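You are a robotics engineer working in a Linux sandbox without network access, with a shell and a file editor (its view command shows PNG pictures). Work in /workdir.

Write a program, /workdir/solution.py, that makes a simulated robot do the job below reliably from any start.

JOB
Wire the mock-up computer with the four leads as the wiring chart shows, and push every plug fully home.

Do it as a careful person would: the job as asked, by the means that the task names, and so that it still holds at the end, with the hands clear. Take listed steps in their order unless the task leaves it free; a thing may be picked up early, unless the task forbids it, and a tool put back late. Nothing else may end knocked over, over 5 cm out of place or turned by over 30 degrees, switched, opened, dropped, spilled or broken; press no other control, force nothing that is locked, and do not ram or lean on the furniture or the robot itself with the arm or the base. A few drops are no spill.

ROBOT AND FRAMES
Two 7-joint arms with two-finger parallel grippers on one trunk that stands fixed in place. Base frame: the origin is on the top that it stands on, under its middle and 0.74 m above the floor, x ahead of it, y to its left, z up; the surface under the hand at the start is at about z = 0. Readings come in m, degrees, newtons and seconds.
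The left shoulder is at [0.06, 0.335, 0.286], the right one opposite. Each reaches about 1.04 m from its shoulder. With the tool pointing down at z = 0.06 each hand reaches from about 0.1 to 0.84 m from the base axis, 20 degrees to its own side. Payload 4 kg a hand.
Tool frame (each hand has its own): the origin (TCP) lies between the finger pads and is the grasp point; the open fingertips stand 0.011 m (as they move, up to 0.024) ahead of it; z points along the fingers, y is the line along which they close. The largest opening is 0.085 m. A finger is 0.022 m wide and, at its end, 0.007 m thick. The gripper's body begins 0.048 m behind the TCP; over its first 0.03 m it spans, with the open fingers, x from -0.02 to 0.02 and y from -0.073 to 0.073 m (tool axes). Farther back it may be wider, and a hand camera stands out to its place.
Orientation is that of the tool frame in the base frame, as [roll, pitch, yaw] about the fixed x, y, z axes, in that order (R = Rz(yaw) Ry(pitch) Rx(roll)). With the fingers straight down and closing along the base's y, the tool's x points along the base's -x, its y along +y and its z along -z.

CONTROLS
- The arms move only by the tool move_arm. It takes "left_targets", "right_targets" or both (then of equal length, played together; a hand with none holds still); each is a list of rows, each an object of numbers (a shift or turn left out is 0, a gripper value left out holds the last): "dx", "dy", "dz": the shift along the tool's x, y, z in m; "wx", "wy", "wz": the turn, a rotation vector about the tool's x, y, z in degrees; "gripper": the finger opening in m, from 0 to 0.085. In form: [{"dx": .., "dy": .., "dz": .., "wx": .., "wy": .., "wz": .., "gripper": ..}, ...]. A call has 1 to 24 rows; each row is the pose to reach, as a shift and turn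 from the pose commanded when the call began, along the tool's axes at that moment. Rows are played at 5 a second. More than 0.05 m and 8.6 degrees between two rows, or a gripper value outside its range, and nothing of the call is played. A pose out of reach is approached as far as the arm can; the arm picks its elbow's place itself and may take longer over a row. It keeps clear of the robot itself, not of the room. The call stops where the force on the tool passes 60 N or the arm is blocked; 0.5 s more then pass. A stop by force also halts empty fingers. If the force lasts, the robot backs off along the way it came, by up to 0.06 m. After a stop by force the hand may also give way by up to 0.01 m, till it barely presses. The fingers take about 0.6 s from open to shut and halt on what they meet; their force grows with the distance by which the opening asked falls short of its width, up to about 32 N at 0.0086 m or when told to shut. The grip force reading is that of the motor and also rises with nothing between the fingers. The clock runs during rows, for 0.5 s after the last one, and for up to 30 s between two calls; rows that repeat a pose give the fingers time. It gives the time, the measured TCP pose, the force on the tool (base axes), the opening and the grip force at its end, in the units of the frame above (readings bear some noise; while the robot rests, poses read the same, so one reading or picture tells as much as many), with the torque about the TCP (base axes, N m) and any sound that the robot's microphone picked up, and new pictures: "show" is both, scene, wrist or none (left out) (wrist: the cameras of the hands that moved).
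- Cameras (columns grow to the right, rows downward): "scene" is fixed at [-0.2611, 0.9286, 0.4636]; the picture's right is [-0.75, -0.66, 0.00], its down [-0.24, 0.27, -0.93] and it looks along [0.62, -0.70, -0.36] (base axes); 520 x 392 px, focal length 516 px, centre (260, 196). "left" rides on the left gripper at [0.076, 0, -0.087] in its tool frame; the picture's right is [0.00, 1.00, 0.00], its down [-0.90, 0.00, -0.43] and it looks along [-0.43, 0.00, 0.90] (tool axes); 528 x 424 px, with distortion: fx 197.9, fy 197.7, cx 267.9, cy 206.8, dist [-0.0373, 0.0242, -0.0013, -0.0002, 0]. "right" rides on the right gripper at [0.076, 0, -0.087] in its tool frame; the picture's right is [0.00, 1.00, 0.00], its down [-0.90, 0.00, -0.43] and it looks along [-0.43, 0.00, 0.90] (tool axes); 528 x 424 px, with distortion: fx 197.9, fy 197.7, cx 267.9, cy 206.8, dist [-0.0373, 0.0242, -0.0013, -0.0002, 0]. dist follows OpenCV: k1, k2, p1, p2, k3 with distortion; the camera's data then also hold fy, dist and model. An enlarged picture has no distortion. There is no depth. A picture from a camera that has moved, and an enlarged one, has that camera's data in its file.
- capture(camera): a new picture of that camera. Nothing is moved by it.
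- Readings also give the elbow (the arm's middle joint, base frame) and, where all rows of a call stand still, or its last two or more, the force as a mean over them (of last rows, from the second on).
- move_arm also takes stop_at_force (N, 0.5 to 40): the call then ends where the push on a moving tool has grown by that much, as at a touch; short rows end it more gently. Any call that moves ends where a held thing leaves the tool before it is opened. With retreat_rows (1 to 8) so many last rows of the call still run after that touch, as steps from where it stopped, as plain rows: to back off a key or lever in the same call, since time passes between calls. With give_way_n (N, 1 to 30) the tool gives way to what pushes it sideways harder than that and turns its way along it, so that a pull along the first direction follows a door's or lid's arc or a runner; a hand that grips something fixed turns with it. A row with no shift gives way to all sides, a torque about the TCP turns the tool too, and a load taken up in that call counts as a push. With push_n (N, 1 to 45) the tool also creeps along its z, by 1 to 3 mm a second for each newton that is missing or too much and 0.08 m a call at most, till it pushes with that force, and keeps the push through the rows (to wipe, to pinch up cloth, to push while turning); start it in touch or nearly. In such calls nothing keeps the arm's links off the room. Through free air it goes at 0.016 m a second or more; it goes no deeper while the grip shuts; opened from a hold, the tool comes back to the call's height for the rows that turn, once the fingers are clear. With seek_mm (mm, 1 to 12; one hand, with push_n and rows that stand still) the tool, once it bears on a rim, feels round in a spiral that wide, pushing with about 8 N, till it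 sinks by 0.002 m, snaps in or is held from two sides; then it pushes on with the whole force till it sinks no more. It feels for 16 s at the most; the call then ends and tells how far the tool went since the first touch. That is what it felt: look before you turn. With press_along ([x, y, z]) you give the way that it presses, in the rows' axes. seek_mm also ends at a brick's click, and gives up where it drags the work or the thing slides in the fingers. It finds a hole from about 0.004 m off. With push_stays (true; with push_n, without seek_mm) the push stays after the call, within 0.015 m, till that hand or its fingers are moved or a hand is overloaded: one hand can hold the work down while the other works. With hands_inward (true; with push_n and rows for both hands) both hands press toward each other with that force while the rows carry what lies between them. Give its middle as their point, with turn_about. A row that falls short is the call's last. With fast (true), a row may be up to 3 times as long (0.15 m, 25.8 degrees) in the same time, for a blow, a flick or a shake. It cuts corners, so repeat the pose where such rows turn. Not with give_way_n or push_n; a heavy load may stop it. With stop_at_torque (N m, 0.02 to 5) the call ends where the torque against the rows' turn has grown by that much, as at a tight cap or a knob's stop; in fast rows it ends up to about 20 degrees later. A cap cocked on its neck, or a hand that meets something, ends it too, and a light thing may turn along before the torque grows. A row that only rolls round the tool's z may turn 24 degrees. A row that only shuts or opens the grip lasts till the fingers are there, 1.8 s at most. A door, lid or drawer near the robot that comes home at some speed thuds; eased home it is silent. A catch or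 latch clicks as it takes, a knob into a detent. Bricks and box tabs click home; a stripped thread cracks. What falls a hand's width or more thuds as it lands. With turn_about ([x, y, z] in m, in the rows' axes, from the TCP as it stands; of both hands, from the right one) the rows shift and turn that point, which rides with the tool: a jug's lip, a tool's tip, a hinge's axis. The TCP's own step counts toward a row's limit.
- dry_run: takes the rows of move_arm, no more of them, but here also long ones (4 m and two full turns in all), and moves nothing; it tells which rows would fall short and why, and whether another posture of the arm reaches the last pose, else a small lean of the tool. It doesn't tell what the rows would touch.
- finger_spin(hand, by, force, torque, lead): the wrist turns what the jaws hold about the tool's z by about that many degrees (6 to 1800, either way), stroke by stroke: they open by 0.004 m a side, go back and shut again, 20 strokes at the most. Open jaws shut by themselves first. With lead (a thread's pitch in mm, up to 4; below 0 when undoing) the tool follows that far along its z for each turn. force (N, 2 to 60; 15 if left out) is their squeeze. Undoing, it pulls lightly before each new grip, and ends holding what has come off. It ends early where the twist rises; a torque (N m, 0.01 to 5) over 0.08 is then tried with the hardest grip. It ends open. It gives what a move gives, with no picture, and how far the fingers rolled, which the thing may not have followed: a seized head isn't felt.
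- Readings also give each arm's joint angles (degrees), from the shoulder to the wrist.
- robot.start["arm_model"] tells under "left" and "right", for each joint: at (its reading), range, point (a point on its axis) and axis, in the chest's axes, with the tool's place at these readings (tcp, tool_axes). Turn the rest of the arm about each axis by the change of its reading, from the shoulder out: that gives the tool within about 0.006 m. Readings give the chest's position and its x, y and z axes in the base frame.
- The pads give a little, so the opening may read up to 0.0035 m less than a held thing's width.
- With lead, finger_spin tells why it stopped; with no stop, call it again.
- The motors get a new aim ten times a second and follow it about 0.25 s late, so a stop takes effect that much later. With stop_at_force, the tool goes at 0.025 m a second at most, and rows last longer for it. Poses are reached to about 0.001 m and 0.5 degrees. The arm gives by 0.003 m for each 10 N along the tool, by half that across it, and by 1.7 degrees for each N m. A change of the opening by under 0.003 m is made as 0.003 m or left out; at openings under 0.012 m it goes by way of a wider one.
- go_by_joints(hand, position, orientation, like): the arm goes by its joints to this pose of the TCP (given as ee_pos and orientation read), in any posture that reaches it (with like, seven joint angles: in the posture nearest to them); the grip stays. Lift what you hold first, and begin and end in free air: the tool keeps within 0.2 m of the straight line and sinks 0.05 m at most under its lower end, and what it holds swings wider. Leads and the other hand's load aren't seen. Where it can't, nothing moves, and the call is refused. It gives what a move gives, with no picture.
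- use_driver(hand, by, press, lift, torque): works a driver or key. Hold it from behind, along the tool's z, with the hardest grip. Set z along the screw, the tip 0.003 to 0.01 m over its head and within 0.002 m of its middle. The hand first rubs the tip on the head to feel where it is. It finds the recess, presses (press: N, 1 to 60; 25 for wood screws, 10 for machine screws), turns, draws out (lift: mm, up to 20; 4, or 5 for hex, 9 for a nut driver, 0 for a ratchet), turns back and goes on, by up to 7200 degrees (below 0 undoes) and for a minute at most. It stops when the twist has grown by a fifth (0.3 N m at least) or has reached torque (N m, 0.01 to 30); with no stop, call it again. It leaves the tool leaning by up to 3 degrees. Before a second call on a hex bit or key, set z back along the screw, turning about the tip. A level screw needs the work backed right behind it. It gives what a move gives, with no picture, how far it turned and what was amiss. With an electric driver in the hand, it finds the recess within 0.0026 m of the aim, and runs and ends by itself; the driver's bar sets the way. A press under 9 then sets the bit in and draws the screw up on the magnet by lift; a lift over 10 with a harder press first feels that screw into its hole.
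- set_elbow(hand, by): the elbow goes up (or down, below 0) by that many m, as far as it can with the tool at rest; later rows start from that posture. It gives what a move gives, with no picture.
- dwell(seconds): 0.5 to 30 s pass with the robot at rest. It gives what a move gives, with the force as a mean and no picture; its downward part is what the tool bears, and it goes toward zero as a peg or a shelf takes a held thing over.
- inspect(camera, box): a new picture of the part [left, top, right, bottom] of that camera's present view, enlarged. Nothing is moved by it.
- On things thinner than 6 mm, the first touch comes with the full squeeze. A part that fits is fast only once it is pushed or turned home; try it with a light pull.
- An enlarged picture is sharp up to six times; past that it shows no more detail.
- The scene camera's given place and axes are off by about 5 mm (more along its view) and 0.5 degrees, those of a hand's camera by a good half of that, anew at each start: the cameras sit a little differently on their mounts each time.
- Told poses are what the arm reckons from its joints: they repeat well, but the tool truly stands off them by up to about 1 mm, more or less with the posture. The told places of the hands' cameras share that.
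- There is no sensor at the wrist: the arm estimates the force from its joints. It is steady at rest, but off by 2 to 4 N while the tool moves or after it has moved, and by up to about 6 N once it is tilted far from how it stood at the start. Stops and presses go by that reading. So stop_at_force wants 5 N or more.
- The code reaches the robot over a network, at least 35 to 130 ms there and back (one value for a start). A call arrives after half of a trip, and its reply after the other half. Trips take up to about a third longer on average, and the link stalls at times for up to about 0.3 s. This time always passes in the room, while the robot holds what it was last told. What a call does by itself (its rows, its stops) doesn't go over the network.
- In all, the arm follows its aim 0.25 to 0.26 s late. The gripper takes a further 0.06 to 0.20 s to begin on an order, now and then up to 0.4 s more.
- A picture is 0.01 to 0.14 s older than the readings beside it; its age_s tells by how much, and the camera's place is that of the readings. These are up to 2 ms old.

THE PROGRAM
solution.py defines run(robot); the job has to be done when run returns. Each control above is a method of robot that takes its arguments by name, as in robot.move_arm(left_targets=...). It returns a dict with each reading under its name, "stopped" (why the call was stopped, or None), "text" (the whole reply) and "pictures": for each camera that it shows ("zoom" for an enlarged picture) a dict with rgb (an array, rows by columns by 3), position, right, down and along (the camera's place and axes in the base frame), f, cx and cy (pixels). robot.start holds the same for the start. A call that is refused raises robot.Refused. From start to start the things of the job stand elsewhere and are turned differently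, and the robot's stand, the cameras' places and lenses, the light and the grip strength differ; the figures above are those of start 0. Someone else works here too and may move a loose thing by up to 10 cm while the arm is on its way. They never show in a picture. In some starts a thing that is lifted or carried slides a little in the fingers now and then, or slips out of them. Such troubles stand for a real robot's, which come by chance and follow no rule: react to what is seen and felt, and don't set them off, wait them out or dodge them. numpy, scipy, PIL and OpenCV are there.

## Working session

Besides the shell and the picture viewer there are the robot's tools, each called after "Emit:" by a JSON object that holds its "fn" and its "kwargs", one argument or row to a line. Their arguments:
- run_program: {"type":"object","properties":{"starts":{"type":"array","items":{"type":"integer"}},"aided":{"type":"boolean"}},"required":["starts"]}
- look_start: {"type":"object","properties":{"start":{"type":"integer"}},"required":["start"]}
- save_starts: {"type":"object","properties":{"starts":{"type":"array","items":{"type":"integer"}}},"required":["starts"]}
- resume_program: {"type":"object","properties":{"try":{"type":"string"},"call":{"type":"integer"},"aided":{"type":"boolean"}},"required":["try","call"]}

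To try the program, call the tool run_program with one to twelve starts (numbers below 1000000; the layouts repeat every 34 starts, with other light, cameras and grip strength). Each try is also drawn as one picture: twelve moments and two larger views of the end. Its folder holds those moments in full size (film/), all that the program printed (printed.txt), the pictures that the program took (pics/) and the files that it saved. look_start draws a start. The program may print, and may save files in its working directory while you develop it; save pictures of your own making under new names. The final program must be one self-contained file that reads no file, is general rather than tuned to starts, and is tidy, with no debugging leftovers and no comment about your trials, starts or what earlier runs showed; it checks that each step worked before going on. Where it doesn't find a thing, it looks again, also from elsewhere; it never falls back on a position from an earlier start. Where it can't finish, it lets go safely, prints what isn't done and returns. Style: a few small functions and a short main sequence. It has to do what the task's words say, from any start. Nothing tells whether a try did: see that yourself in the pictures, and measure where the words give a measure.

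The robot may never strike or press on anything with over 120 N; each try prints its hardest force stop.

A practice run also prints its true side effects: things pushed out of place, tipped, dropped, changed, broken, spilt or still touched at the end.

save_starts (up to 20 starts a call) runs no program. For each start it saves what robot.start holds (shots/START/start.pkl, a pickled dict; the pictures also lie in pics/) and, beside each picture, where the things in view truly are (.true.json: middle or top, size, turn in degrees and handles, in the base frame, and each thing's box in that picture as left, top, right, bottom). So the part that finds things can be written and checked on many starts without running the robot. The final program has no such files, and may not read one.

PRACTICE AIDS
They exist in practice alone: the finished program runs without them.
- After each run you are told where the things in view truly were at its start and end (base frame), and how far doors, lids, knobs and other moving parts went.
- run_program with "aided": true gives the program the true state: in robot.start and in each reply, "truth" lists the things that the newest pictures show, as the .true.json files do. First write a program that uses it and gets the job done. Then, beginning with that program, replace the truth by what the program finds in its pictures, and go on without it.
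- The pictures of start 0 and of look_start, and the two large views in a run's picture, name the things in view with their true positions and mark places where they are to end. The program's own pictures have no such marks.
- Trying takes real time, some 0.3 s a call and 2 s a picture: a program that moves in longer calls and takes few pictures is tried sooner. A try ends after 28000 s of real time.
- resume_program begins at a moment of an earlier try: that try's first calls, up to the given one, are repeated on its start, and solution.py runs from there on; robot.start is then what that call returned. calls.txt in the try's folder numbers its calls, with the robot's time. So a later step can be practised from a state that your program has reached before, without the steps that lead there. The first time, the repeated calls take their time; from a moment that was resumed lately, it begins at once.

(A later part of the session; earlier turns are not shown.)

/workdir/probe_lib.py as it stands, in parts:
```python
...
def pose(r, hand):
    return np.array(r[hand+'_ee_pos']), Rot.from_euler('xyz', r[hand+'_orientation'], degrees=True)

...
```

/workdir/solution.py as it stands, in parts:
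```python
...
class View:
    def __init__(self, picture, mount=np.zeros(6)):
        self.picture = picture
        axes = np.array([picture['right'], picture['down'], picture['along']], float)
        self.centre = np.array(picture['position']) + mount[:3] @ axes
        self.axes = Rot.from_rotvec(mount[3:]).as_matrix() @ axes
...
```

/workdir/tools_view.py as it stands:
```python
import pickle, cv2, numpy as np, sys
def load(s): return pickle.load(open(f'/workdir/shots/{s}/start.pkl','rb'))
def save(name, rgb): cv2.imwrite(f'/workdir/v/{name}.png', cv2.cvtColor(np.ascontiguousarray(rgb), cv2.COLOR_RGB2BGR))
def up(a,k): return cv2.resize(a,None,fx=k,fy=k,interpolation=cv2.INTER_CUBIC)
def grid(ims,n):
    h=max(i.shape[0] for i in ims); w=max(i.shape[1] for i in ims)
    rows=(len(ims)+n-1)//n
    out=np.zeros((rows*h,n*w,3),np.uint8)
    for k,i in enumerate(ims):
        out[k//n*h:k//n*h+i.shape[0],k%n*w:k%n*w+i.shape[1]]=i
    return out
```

View /workdir/v/a.png

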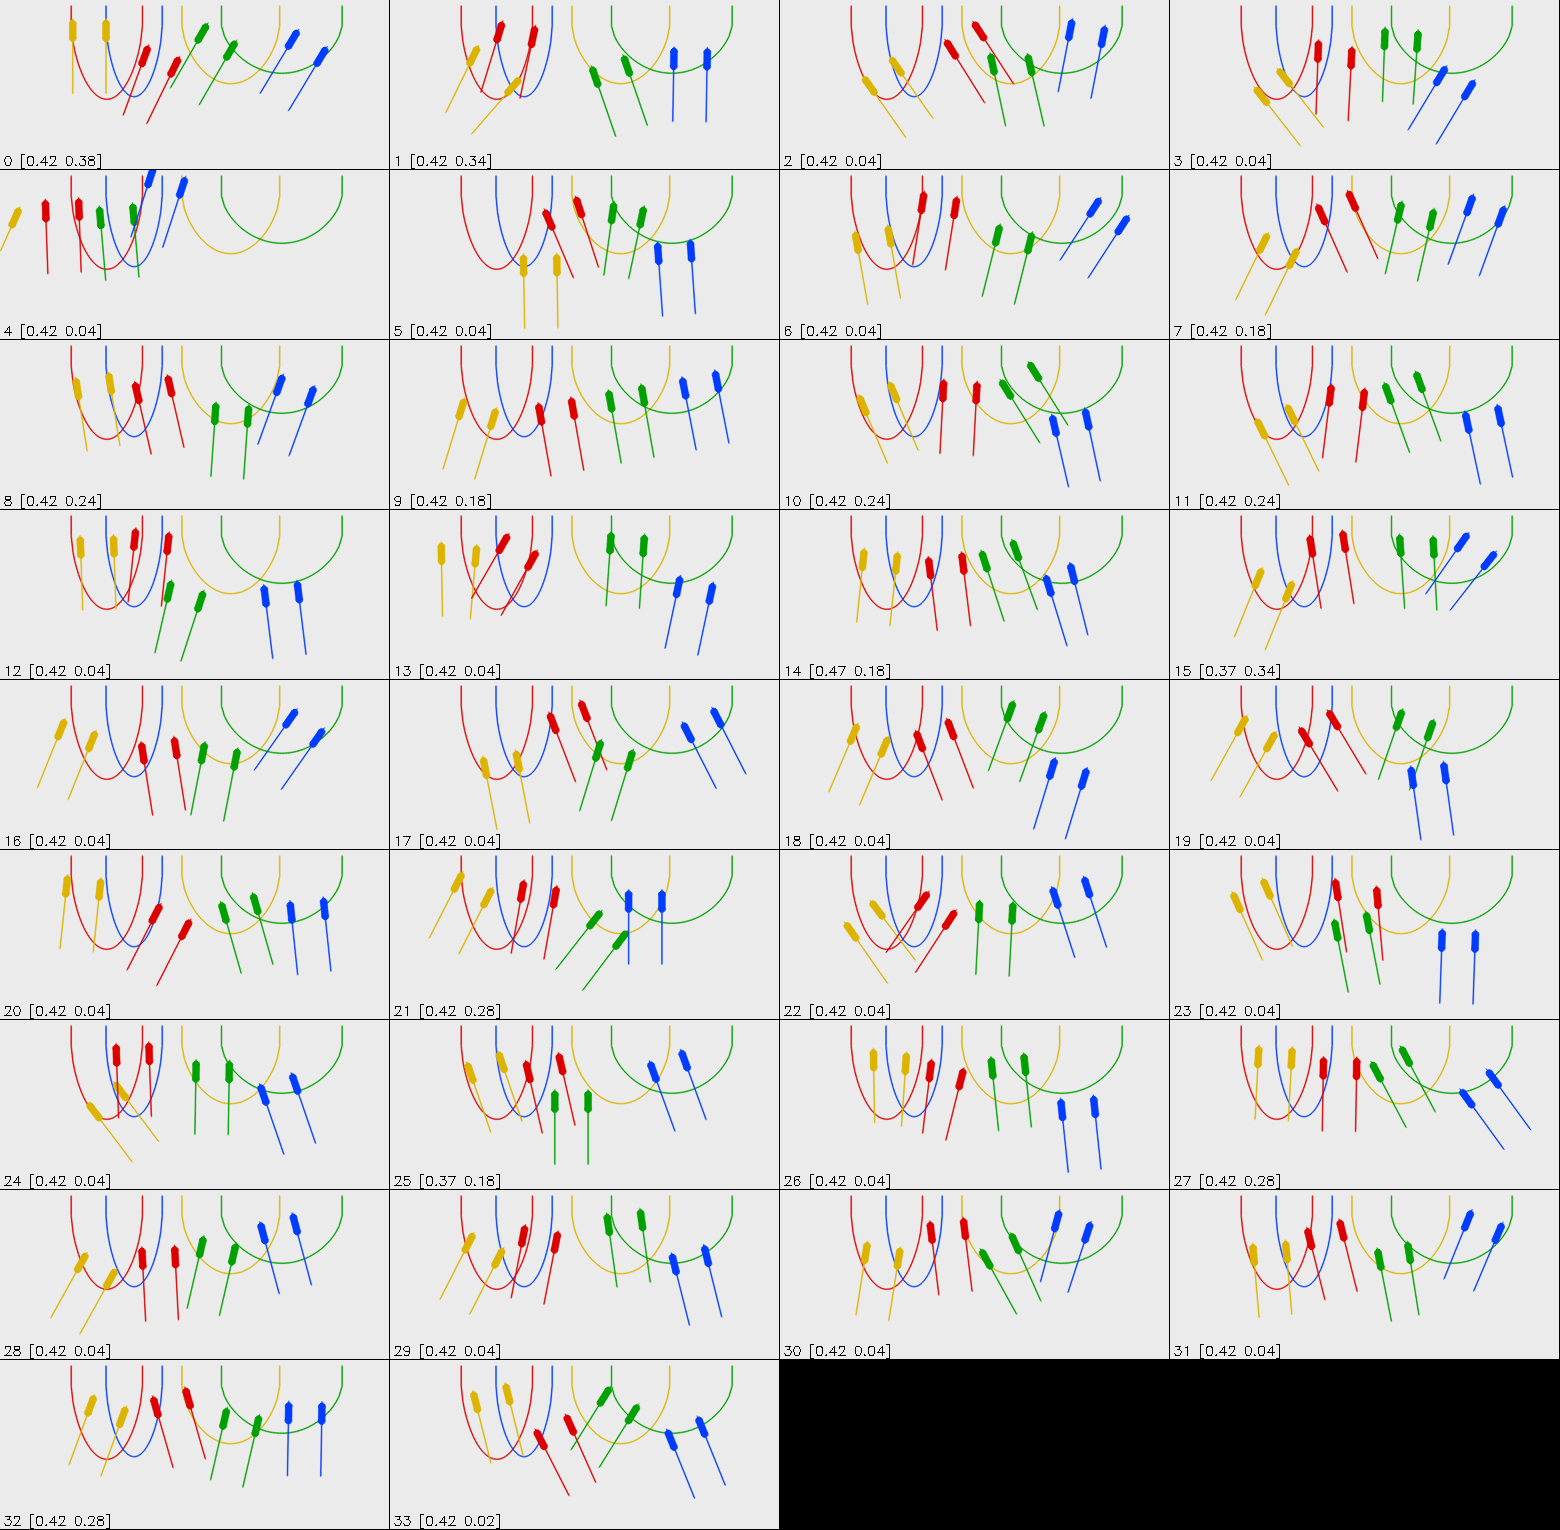

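```bash
mkdir -p /workdir/src && cd /workdir && cat > src/a_base.py <<'EOF'
"""Wires the mock-up computer with its four leads, using the left arm and the camera on its hand."""
from collections import Counter, namedtuple
from itertools import product

import cv2
import numpy as np
from scipy.optimize import least_squares
from scipy.spatial.transform import Rotation as Rot

MM = 0.001
X, Y, Z = np.eye(3)

# The rig's frame has its origin on the bench under the units' faces, x into them and y to the left.
# A plug's frame has its origin on the front of its body and x along its metal tip.
Lead = namedtuple('Lead', 'width height tip hole loop sockets')
LEADS = {
    'green': Lead(.011, .011, .014, (.0045, .0045), .13, ('COMPUTER SOUND', 'SPEAKER IN')),
    'yellow': Lead(.021, .011, .009, (.0152, .0057), .15, ('COMPUTER VIDEO', 'MONITOR IN')),
    'red': Lead(.012, .012, .009, (.0066, .0066), .18, ('BATTERY OUT', 'COMPUTER POWER')),
    'blue': Lead(.017, .010, .009, (.0132, .0057), .18, ('DRIVE DATA', 'COMPUTER USB')),
}
SOCKET_Y = {'DRIVE DATA': .177, 'MONITOR IN': -.157, 'COMPUTER VIDEO': .031, 'COMPUTER USB': .069,
            'BATTERY OUT': .244, 'COMPUTER POWER': .107, 'COMPUTER SOUND': -.045, 'SPEAKER IN': -.277}
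SOCKET_Z = .034
COLOUR_AT = {name: colour for colour, lead in LEADS.items() for name in lead.sockets}
BODY, RELIEF = .0288, .0101
MIDDLE = np.array([-.015, 0, 0])

FINGERTIP = .024
SHOULDER, WRIST, NEAREST = np.array([.06, .335, .286]), .31, .265
POSTURE = [-45, 20, -45, 120, -145, -50, -20]
OPEN = .085


class Setback(Exception):
    """A step didn't work."""


# ---------------------------------------------------------------- geometry

def rot(axis, degrees):
    return Rot.from_euler(axis, degrees, degrees=True)


def down(heading=0., lean=0.):
    """The tool pointing down, its camera behind it; with lean it points that far ahead."""
    return rot('z', heading) * rot('y', 180 - lean)


def lattice(*axes):
    return np.stack(np.meshgrid(*axes, indexing='ij'), -1)


def span(low, high, step):
    return low + step * np.arange(round((high - low) / step) + 1)


class Pose:
    def __init__(self, at, turn=Rot.identity()):
        self.at, self.turn = np.array(at, float), turn

    def __call__(self, points):
        return self.at + np.asarray(points) @ self.turn.as_matrix().T

    def __mul__(self, other):
        return Pose(self(other.at), self.turn * other.turn)

    def __add__(self, shift):
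        return Pose(self.at + shift, self.turn)

    def inv(self):
        return Pose(-self.turn.inv().apply(self.at), self.turn.inv())

    def angles(self):
        """Roll, pitch and heading in degrees."""
        return self.turn.as_euler('xyz', degrees=True)


def headroom(tool):
    """How far the tool has to rise so that the wrist isn't too near the shoulder."""
    x, y, z = tool([0, 0, -WRIST]) - SHOULDER
    inside = NEAREST ** 2 - x * x - y * y
    return max(0., np.sqrt(inside) - z) if inside > 0 else 0.


class View:
    """A picture and its camera, corrected for how the camera sits on its mount."""

    def __init__(self, picture, mount):
        self.picture = picture
        axes = np.array([picture['right'], picture['down'], picture['along']], float)
        self.centre = picture['position'] + mount[:3] @ axes
        self.axes = Rot.from_rotvec(mount[3:]).as_matrix() @ axes

    def project(self, points):
        lens = self.picture
        x, y, z = np.moveaxis((points - self.centre) @ self.axes.T, -1, 0)
        x, y = x / z, y / z
        k1, k2, p1, p2, k3 = lens.get('dist', np.zeros(5))
        r2 = x * x + y * y
        gain = 1 + r2 * (k1 + r2 * (k2 + r2 * k3))
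        u = x * gain + 2 * p1 * x * y + p2 * (r2 + 2 * x * x)
        v = y * gain + 2 * p2 * x * y + p1 * (r2 + 2 * y * y)
        return np.stack([lens['cx'] + lens['f'] * u, lens['cy'] + lens.get('fy', lens['f']) * v], -1)

    def scale(self, point):
        """Pixels to a metre at that point."""
        return self.picture['f'] / ((point - self.centre) @ self.axes[2])

    def rgb(self):
        return cv2.GaussianBlur(self.picture['rgb'].astype(np.float32), (0, 0), .8)


def sample(image, pixels):
    """The image's values at those pixels; zero outside of it."""
    flat = pixels.reshape(len(pixels), -1, 2).astype(np.float32)
    return cv2.remap(image, flat, None, cv2.INTER_LINEAR).reshape(pixels.shape[:-1] + image.shape[2:])


EOF
cat > src/c_hand.py <<'EOF'
# ---------------------------------------------------------------- the arm

class Hand:
    """One arm, with the pose it was last told (aim) and its latest readings."""

    def __init__(self, robot, side):
        self.robot, self.side = robot, side
        self.read(robot.start)
        self.aim = self.pose
        self.lens = robot.start['pictures'][side]
        axes = np.transpose([self.lens[key] for key in ('right', 'down', 'along')])
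        self.camera = self.pose.inv() * Pose(self.lens['position'], Rot.from_matrix(axes))
        self.mount = np.zeros(6)

    def read(self, reply):
        turn = rot('xyz', reply[self.side + '_orientation'])
        self.pose = Pose(reply[self.side + '_ee_pos'], turn)
        self.force = np.array(reply[self.side + '_ft_force'])
        self.opening = reply[self.side + '_gripper_width']
        self.snapped = any(line.startswith('heard') and 'snap' in line for line in reply['text'].splitlines())
        self.stopped = reply.get('stopped')

    def play(self, poses, grip=None, **options):
        """Plays the poses as rows; tells whether it got through them."""
        for first in range(0, len(poses), 24):
            steps = [self.aim.inv() * pose for pose in poses[first:first + 24]]
            rows = [dict(zip(('dx', 'dy', 'dz', 'wx', 'wy', 'wz'),
                             np.r_[step.at, step.turn.as_rotvec(degrees=True)].tolist())) for step in steps]
            if grip is not None:
                rows[0]['gripper'] = float(grip)
            self.read(self.robot.move_arm(**{self.side + '_targets': rows}, **options))
            self.aim = self.pose if self.stopped else self.aim * steps[-1]
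            if self.stopped:
                return False
        return True

    def move(self, *goals, step=.03, hold=1, **options):
        """Goes through the goals on straight lines; tells whether it arrived."""
        poses = [self.aim]
        for goal in goals:
            start = poses[-1]
            shift, turn = goal.at - start.at, (goal.turn * start.turn.inv()).as_rotvec()
            count = int(max(np.linalg.norm(shift) / step, np.degrees(np.linalg.norm(turn)) / 7)) + 1
            poses += [Pose(start.at + part * shift, Rot.from_rotvec(part * turn) * start.turn)
                      for part in np.arange(1, count + 1) / count]
        played = self.play(poses[1:] + poses[-1:] * hold, **options)
        if np.linalg.norm(self.pose.at - self.aim.at) > 6 * MM:
            self.aim = self.pose
            return False
        return played

    def travel(self, goal, **options):
        """Goes to a pose in free air, or above it, and over the zone that is too near the shoulder."""
        start = self.aim
        turn = (goal.turn * start.turn.inv()).as_rotvec()
        way = [Pose(start.at + part * (goal.at - start.at), Rot.from_rotvec(part * turn) * start.turn)
               for part in np.linspace(0, 1, 2 + int(np.linalg.norm(goal.at - start.at) / .06))[1:]]
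        return self.move(*[pose + headroom(pose) * Z for pose in way], **options)

    def squeeze(self, opening):
        self.play([self.aim] * 4, grip=opening)

    def take_posture(self):
        """Turns the wrist over: in that posture the arm reaches the whole rig."""
        self.read(self.robot.go_by_joints(hand=self.side, position=self.aim.at.tolist(),
                                          orientation=self.aim.angles().tolist(), like=POSTURE))
        self.aim = self.pose

    def look(self, box=None):
        if box is None:
            return View(self.robot.capture(camera=self.side)['pictures'][self.side], self.mount)
        return View(self.robot.inspect(camera=self.side, box=box)['pictures']['zoom'], self.mount)

    def look_at(self, point, radius):
        """An enlarged picture of what lies within about that radius of the point."""
        camera = self.pose * self.camera
        right, below, along = camera.turn.as_matrix().T
        view = View(dict(self.lens, position=camera.at, right=right, down=below, along=along), self.mount)
        size = np.array(self.lens['rgb'].shape[1::-1])
        half = np.clip(radius * view.scale(point), 35, 200) * size / size[1]
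        middle = np.clip(view.project(point), half, size - half)
        return self.look(np.r_[middle - half, middle + half].round().astype(int).tolist())


EOF
cat > src/dbg.py <<'EOF'


# ---- development logging (not part of the final program)
import pickle as _pickle, inspect as _inspect
LOG = []
np.set_printoptions(precision=3, suppress=True, linewidth=200)
_look = Hand.look
def _logged_look(self, box=None):
    view = _look(self, box)
    names = [f.function for f in _inspect.stack(0)[1:6] if f.function not in ('look_at', '<listcomp>')]
    pic = dict(view.picture); pic['rgb'] = cv2.imencode('.png', pic['rgb'])[1]
    LOG.append(dict(tag=names[0], by=names[1], picture=pic, mount=self.mount.copy(), at=self.pose.at, turn=self.pose.turn.as_quat(), opening=self.opening, truth=getattr(self.robot, 'truth', None), call=self.robot.calls))
    return view
Hand.look = _logged_look
class Spy:
    def __init__(self, robot):
        self._robot, self.calls = robot, 0
        self.start, self.Refused = robot.start, robot.Refused
    def __getattr__(self, name):
        f = getattr(self._robot, name)
        def call(**kw):
            self.calls += 1
            r = f(**kw)
            if 'truth' in r: self.truth = r['truth']
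            if r.get('stopped'): print('   [call %d stopped: %s]' % (self.calls, r['stopped'][:90]))
            h = [l for l in r['text'].splitlines() if l.startswith('heard') and 'snap' not in l]
            if h: print('   [call %d %s]' % (self.calls, h))
            return r
        return call
_run = run
def run(robot):
    try: _run(Spy(robot))
    finally: _pickle.dump(LOG, open('log.pkl', 'wb'))
EOF
cat > src/e3.py <<'EOF'
def first(hand): return hand.look()
def survey(hand): return [hand.look([0,0,280,225]), hand.look([248,0,528,225])]
def second(hand): return hand.look()
def close(hand,p):
    for off in ([-.02,.05],[-.10,0],[-.02,-.05]):
        hand.travel(Pose(np.r_[p[:2]+off,.2]-down().apply(hand.camera.at),down())); hand.look_at(p,.055)
def run(robot):
    right=Hand(robot,'right'); ok=right.move(Pose([.25,-.5,.42],down(-40)))
    hand=Hand(robot,'left'); ok2=hand.move(Pose([.30,.2,.45],down()))
    hand.take_posture()
    ok3=hand.move(Pose([.32,.2,.36],down(0,12))); first(hand)
    t=[t for t in robot.truth+robot.start['truth'] if 'chart' in t['name']][0]
    O=np.array(t['centre'])*[1,1,0]+rot('z',t['yaw']+90).apply([-.178,0,0])
    ok4=hand.travel(Pose(O+[-.09,0,.27],down())); second(hand); T=robot.truth; survey(hand)
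    print(ok,ok2,ok3,ok4,O)
    for c in LEADS:
        ps=[t for t in T if 'plug' in t['name'] and c in t['name']]
        if ps and (c=='yellow' or int(O[1]*1000+ps[0]['centre'][0]*1000)%3==0): close(hand,np.array(ps[0]['centre']))
EOF
cat src/a_base.py src/c_hand.py src/e3.py src/dbg.py > solution.py; python -c "import scipy,cv2,numpy,sys;print(scipy.__version__,cv2.__version__,numpy.__version__,sys.version)"
```

```text
1.16.1 4.12.0 2.3.5 3.13.15 (main, Aug  5 2026, 12:25:43) [GCC 15.3.0]
```

Emit:
{"fn": "run_program", "kwargs": {
  "starts": [4],
  "aided": true
}}

```text
start 4: the program crashed; ended at 9 s after 3 calls; force stops 0; side effects: none; picture: runs/010_start4/film.png
truly, at the start (base frame, m): yellow video lead middle [0.258, 0.457, 0.003]; yellow video plug middle [0.364, 0.446, 0.006], turned -114.0 degrees; yellow video plug middle [0.338, 0.387, 0.006], turned -114.0 degrees; red power lead middle [0.25, 0.291, 0.003]; red power plug middle [0.351, 0.328, 0.006], turned -88.0 degrees; red power plug middle [0.354, 0.264, 0.006], turned -88.0 degrees; green audio lead middle [0.237, 0.182, 0.003]; green audio plug middle [0.338, 0.223, 0.006], turned -85.0 degrees; green audio plug middle [0.344, 0.159, 0.006], turned -85.0 degrees; blue usb lead middle [0.306, 0.114, 0.003]; blue usb plug middle [0.416, 0.127, 0.005], turned -108.0 degrees; blue usb plug middle [0.396, 0.066, 0.005], turned -108.0 degrees; green key switch middle [0.305, -0.118, 0.019], turned -90.0 degrees; red keycap middle [0.36, -0.14, 0.016], turned -90.0 degrees; yellow keycap middle [0.41, -0.14, 0.016], turned -90.0 degrees; red key switch middle [0.305, -0.145, 0.019], turned -90.0 degrees
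truly, at the end (base frame, m): yellow video lead middle [0.258, 0.457, 0.003]; yellow video plug middle [0.364, 0.446, 0.006], turned -114.0 degrees; yellow video plug middle [0.338, 0.387, 0.006], turned -114.0 degrees; red power lead middle [0.25, 0.291, 0.003]; red power plug middle [0.351, 0.328, 0.006], turned -88.0 degrees; red power plug middle [0.354, 0.264, 0.006], turned -88.0 degrees; green audio lead middle [0.237, 0.182, 0.003]; green audio plug middle [0.338, 0.223, 0.006], turned -85.0 degrees; green audio plug middle [0.344, 0.159, 0.006], turned -85.0 degrees; blue usb lead middle [0.306, 0.114, 0.003]; blue usb plug middle [0.416, 0.127, 0.005], turned -108.0 degrees; blue usb plug middle [0.396, 0.066, 0.005], turned -108.0 degrees; wiring chart middle [0.648, 0.235, 0.255], turned -90.0 degrees
Traceback (most recent call last):
  File "solution.py", line 253, in run
    try: _run(Spy(robot))
         ~~~~^^^^^^^^^^^^
  File "solution.py", line 213, in run
    hand.take_posture()
    ~~~~~~~~~~~~~~~~~^^
  File "solution.py", line 184, in take_posture
    self.read(self.robot.go_by_joints(hand=self.side, position=self.aim.at.tolist(),
              ~~~~~~~~~~~~~~~~~~~~~~~^^^^^^^^^^^^^^^^^^^^^^^^^^^^^^^^^^^^^^^^^^^^^^^
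  File "solution.py", line 244, in call
    r = f(**kw)
Refused: it found no way there; nothing moved
```

```bash
cd /workdir && cat > src/e4.py <<'EOF'
def run(robot):
    right=Hand(robot,'right'); print(right.move(Pose([.25,-.5,.42],down(-40))))
    hand=Hand(robot,'left'); J0=robot.start['left_joint angles']; print(J0, hand.pose.at)
    def gj(p,R,like):
        try:
            r=robot.go_by_joints(hand='left',position=list(p),orientation=R.as_euler('xyz',degrees=True).tolist(),like=like)
            hand.read(r); hand.aim=hand.pose
            return r['time'],r['left_joint angles']
        except robot.Refused as e: return None
    for a,b in (([.3,.2,.45],[.32,.2,.36]),([.32,.2,.36],[.32,.2,.36]),([.33,.3,.36],[.33,.05,.33]),([.33,.33,.33],[.33,.33,.3]),([.33,.1,.36],[.33,.1,.33]),([.3,.2,.4],[.3,.0,.33]),([.3,.3,.4],[.3,.2,.28])):
        print(a,b,hand.move(Pose(a,down())),end=' ')
        r=gj(b,down(),POSTURE); print(r)
        if r: print('   back',gj([.38,.3,.35],down(),J0))
EOF
cat src/a_base.py src/c_hand.py src/e4.py src/dbg.py > solution.py; python - <<'EOF'
from tools_view import *
for s in range(34):
    S=load(s); print(s,S['left_ee_pos'],np.round(S['left_joint angles']).astype(int),S['right_ee_pos'],np.round(S['right_joint angles']).astype(int),S['chest position'])
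EOF
```

```text
0 [0.3929, 0.4886, 0.378] [  -1    8   29   86   -4   87 -150] [0.3684, 0.0739, 0.3462] [ 53  27   1  63  -1  89 128] [-0.0, 0.0, 0.2857]
1 [0.4149, 0.5814, 0.2759] [ -20   19   22   90   -8   72 -137] [0.3762, 0.0098, 0.3384] [ 47  21   0  75   0  84 133] [-0.0001, -0.0, 0.2858]
2 [0.3811, 0.257, 0.3416] [124 -33  74  99  32  91 127] [0.3655, -0.0917, 0.3749] [ 22  11 -19  82   4  87 138] [0.0001, 0.0001, 0.2858]
3 [0.4793, 0.2564, 0.2718] [-11  20 -29  91  10  71 160] [0.441, -0.1271, 0.3376] [  6  20 -31  80  10  83 143] [0.0, 0.0, 0.2858]
4 [0.4193, 0.4665, 0.3519] [  27   14   62   89  -13   84 -144] [0.3751, 0.0259, 0.2511] [ 47  25  -2  84   1  70 131] [0.0002, -0.0001, 0.2857]
5 [0.3766, 0.2637, 0.3461] [113 -18  82  99  18  84 147] [0.4516, -0.0852, 0.3425] [ 17  22 -24  74   9  86 141] [0.0, -0.0001, 0.2856]
6 [0.4746, 0.2649, 0.3317] [-30  24 -58  83  21  84 151] [0.4454, -0.113, 0.3039] [  6  23 -35  83  13  78 139] [0.0001, -0.0001, 0.2858]
7 [0.3981, 0.5256, 0.303] [  -9   12   26   94   -6   75 -144] [0.3739, 0.0422, 0.2511] [ 50  27   0  82   0  71 130] [-0.0001, 0.0002, 0.2858]
8 [0.4219, 0.5601, 0.3389] [ -13   17   27   82   -8   83 -140] [0.4526, 0.0818, 0.309] [ 46  37   0  53   0  90 134] [-0.0, -0.0, 0.2858]
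9 [0.4371, 0.5194, 0.359] [  -3   16   33   80   -9   86 -144] [0.3763, 0.0154, 0.3481] [ 48  21   1  72   0  86 133] [0.0001, -0.0002, 0.2858]
10 [0.4271, 0.5894, 0.2711] [ -23   21   18   88   -7   72 -138] [0.3761, 0.0031, 0.3052] [ 46  21   0  80   0  78 134] [0.0001, 0.0001, 0.2858]
11 [0.4309, 0.5386, 0.3109] [  -4   18   36   87  -10   78 -140] [0.3752, 0.0275, 0.2967] [ 49  24   0  78   0  78 132] [0.0001, 0.0, 0.2859]
12 [0.414, 0.1998, 0.3446] [-10  12 -38  89   8  82 152] [0.3624, -0.1017, 0.3755] [ 21  10 -19  84   3  87 140] [-0.0001, -0.0, 0.2859]
13 [0.4928, 0.3641, 0.3473] [  34   23   60   80  -20   88 -156] [0.3643, -0.0941, 0.374] [ 21  11 -20  83   4  87 138] [0.0002, 0.0001, 0.2859]
14 [0.4126, 0.472, 0.2767] [  13   14   44  100  -10   70 -146] [0.4529, 0.0776, 0.2915] [ 34  40 -28  56  18  88 123] [0.0001, -0.0, 0.2858]
15 [0.4404, 0.5904, 0.2841] [ -19   23   24   84   -9   76 -137] [0.3725, 0.0478, 0.2513] [ 50  27  -1  81   0  72 129] [-0.0, 0.0, 0.2859]
16 [0.4102, 0.2074, 0.3534] [-31  19 -68  88  17  86 142] [0.4527, -0.0821, 0.2956] [ 14  24 -27  80  11  78 138] [0.0, -0.0, 0.2857]
17 [0.4882, 0.2386, 0.3109] [-15  23 -40  83  15  80 154] [0.4463, -0.1107, 0.3023] [  8  22 -32  83  12  78 140] [-0.0, 0.0001, 0.2858]
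18 [0.3852, 0.2506, 0.3626] [-27   6 -45  92   4  84 162] [0.4421, -0.1256, 0.2712] [  3  23 -36  89  14  72 139] [-0.0002, -0.0002, 0.2857]
19 [0.4137, 0.2004, 0.2926] [ -5  13 -32  96   7  73 152] [0.4541, -0.0721, 0.3587] [ 36  22   4  70  -2  89 148] [0.0001, -0.0001, 0.2859]
20 [0.4752, 0.2653, 0.3114] [-24  22 -47  86  16  79 156] [0.3647, -0.0924, 0.3358] [ 25  11 -15  89   3  80 139] [0.0001, 0.0001, 0.2858]
21 [0.3655, 0.4562, 0.3507] [   1    2   24   96   -1   82 -156] [0.3763, 0.0095, 0.3124] [ 47  22   0  79   0  80 133] [0.0, -0.0001, 0.2858]
22 [0.4439, 0.3133, 0.306] [-49  31 -81  93  31  83 145] [0.4538, -0.0727, 0.3806] [ 24  23 -14  65   6  93 143] [-0.0, -0.0001, 0.2858]
23 [0.4545, 0.2975, 0.2975] [-43  29 -73  92  28  80 147] [0.4429, -0.1251, 0.2898] [  4  22 -35  87  13  75 140] [0.0, 0.0, 0.2858]
24 [0.4365, 0.3244, 0.3056] [-52  38 -93  94  38  88 138] [0.3603, -0.1078, 0.3643] [ 16  10 -24  86   4  85 140] [-0.0001, -0.0001, 0.286]
25 [0.4144, 0.4594, 0.3194] [   4   10   30   94   -5   77 -154] [0.3763, 0.0096, 0.2854] [ 47  22   0  82   0  75 133] [-0.0001, -0.0001, 0.2858]
26 [0.3995, 0.2277, 0.2913] [ -5   9 -26 100   4  71 159] [0.4364, -0.1429, 0.2834] [  0  21 -36  90  12  74 142] [0.0, 0.0002, 0.2857]
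27 [0.4664, 0.6041, 0.2978] [ -16   27   29   76  -13   80 -135] [0.3742, 0.041, 0.3274] [ 52  24   5  72  -2  84 132] [0.0, 0.0001, 0.2857]
28 [0.4077, 0.2121, 0.2868] [-33  24 -73  98  24  76 136] [0.4369, -0.1449, 0.2956] [  0  20 -37  88  12  76 142] [-0.0, -0.0001, 0.2859]
29 [0.4508, 0.3033, 0.3171] [-46  30 -78  90  29  84 146] [0.4503, -0.0924, 0.2884] [ 12  24 -30  83  12  76 138] [0.0, 0.0, 0.2857]
30 [0.4028, 0.2214, 0.3586] [-40  27 -88  89  27  90 132] [0.4531, -0.0754, 0.2974] [ 20  24 -20  79   8  78 140] [-0.0001, -0.0001, 0.2858]
31 [0.3256, 0.1888, 0.3777] [ 33  -2   5  95   0  86 152] [0.3654, -0.0892, 0.3572] [ 23  11 -19  85   4  84 138] [-0.0, 0.0001, 0.2858]
32 [0.4814, 0.5813, 0.2798] [ -10   28   33   78  -15   78 -136] [0.3743, 0.0384, 0.3114] [ 50  24   2  74  -1  81 131] [0.0001, -0.0001, 0.2857]
33 [0.3342, 0.1726, 0.3703] [ 20   1 -10  94   0  85 150] [0.3689, -0.0735, 0.3799] [ 39  12  -1  79   0  88 140] [-0.0, 0.0, 0.2859]
```

Emit:
{"fn": "run_program", "kwargs": {
  "starts": [4],
  "aided": true
}}

```text
start 4: the program ran to its end; ended at 113 s after 19 calls; force stops 0; side effects: none; picture: runs/011_start4/film.png
truly, at the start (base frame, m): yellow video lead middle [0.258, 0.457, 0.003]; yellow video plug middle [0.364, 0.446, 0.006], turned -114.0 degrees; yellow video plug middle [0.338, 0.387, 0.006], turned -114.0 degrees; red power lead middle [0.25, 0.291, 0.003]; red power plug middle [0.351, 0.328, 0.006], turned -88.0 degrees; red power plug middle [0.354, 0.264, 0.006], turned -88.0 degrees; green audio lead middle [0.237, 0.182, 0.003]; green audio plug middle [0.338, 0.223, 0.006], turned -85.0 degrees; green audio plug middle [0.344, 0.159, 0.006], turned -85.0 degrees; blue usb lead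 middle [0.306, 0.114, 0.003]; blue usb plug middle [0.416, 0.127, 0.005], turned -108.0 degrees; blue usb plug middle [0.396, 0.066, 0.005], turned -108.0 degrees; green key switch middle [0.305, -0.118, 0.019], turned -90.0 degrees; red keycap middle [0.36, -0.14, 0.016], turned -90.0 degrees; yellow keycap middle [0.41, -0.14, 0.016], turned -90.0 degrees; red key switch middle [0.305, -0.145, 0.019], turned -90.0 degrees
truly, at the end (base frame, m): yellow video lead middle [0.258, 0.457, 0.003]; yellow video plug middle [0.364, 0.446, 0.006], turned -114.0 degrees; yellow video plug middle [0.338, 0.387, 0.006], turned -114.0 degrees; red power lead middle [0.25, 0.291, 0.003]; red power plug middle [0.351, 0.328, 0.006], turned -88.0 degrees; red power plug middle [0.354, 0.264, 0.006], turned -88.0 degrees; green audio lead middle [0.237, 0.182, 0.003]; green audio plug middle [0.338, 0.223, 0.006], turned -85.0 degrees; green audio plug middle [0.344, 0.159, 0.006], turned -85.0 degrees; blue usb lead middle [0.306, 0.114, 0.003]; blue usb plug middle [0.416, 0.127, 0.005], turned -108.0 degrees; blue usb plug middle [0.396, 0.066, 0.005], turned -108.0 degrees; wiring chart middle [0.648, 0.235, 0.255], turned -90.0 degrees
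True
[26.9, 14.2, 62.4, 88.8, -12.9, 84.5, -144.0] [0.419 0.467 0.352]
[0.3, 0.2, 0.45] [0.32, 0.2, 0.36] True None
[0.32, 0.2, 0.36] [0.32, 0.2, 0.36] True (24.3, [-72.8, 7.2, -105.5, 98.4, -173.0, -83.3, -33.7])
   back (38.1, [87.7, 14.9, 102.6, 99.0, -14.7, 84.3, -163.5])
[0.33, 0.3, 0.36] [0.33, 0.05, 0.33] True (50.4, [0.6, 21.3, -64.3, 88.6, -160.6, -82.0, -65.9])
   back (60.6, [87.7, 14.9, 102.5, 98.9, -14.6, 84.4, -163.5])
[0.33, 0.33, 0.33] [0.33, 0.33, 0.3] True None
[0.33, 0.1, 0.36] [0.33, 0.1, 0.33] True (77.0, [-13.9, 17.0, -70.3, 94.0, -163.7, -80.5, -58.2])
   back (86.6, [88.0, 14.7, 102.8, 99.0, -14.6, 84.2, -163.5])
[0.3, 0.2, 0.4] [0.3, 0.0, 0.33] True (101.2, [8.1, 29.0, -73.6, 85.1, -152.3, -86.3, -81.2])
   back (111.1, [86.8, 14.8, 101.5, 98.6, -14.5, 84.8, -163.4])
[0.3, 0.3, 0.4] [0.3, 0.2, 0.28] True None
```

```bash
cd /workdir && python - <<'EOF'
s=open('src/c_hand.py').read()
a=s.index('    def take_posture'); b=s.index('    def look(self')
s=s[:a]+'''    def take_posture(self):
        """Turns the wrist over: in that posture the arm reaches the whole rig."""
        for start, goal in product((.3, .2, .1), (.05, .12, -.02)):
            self.move(Pose([.33, start, .36], down()))
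            try:
                self.read(self.robot.go_by_joints(hand=self.side, position=[.33, goal, .33],
                                                  orientation=[180, 0, 180], like=POSTURE))
            except self.robot.Refused:
                continue
            self.aim = self.pose
            return
        raise Setback('the arm found no way into its working posture')

'''+s[b:]
open('src/c_hand.py','w').write(s)
s=open('src/e3.py').read()
s=s.replace("ok2=hand.move(Pose([.30,.2,.45],down()))","ok2=1").replace("    hand.take_posture()\n","    hand.take_posture(); print(robot.calls, robot.last['left_joint angles'])\n").replace("print(ok,ok2,ok3,ok4,O)","print(ok,ok2,ok3,ok4,O,robot.last['left_joint angles'])")
open('src/e3.py','w').write(s)
s=open('src/dbg.py').read()
s=s.replace("            if 'truth' in r:","            if 'left_joint angles' in r: self.last = r\n            if 'truth' in r:")
open('src/dbg.py','w').write(s)
EOF
cat src/a_base.py src/c_hand.py src/e3.py src/dbg.py > solution.py
```

```text
(no output)
```

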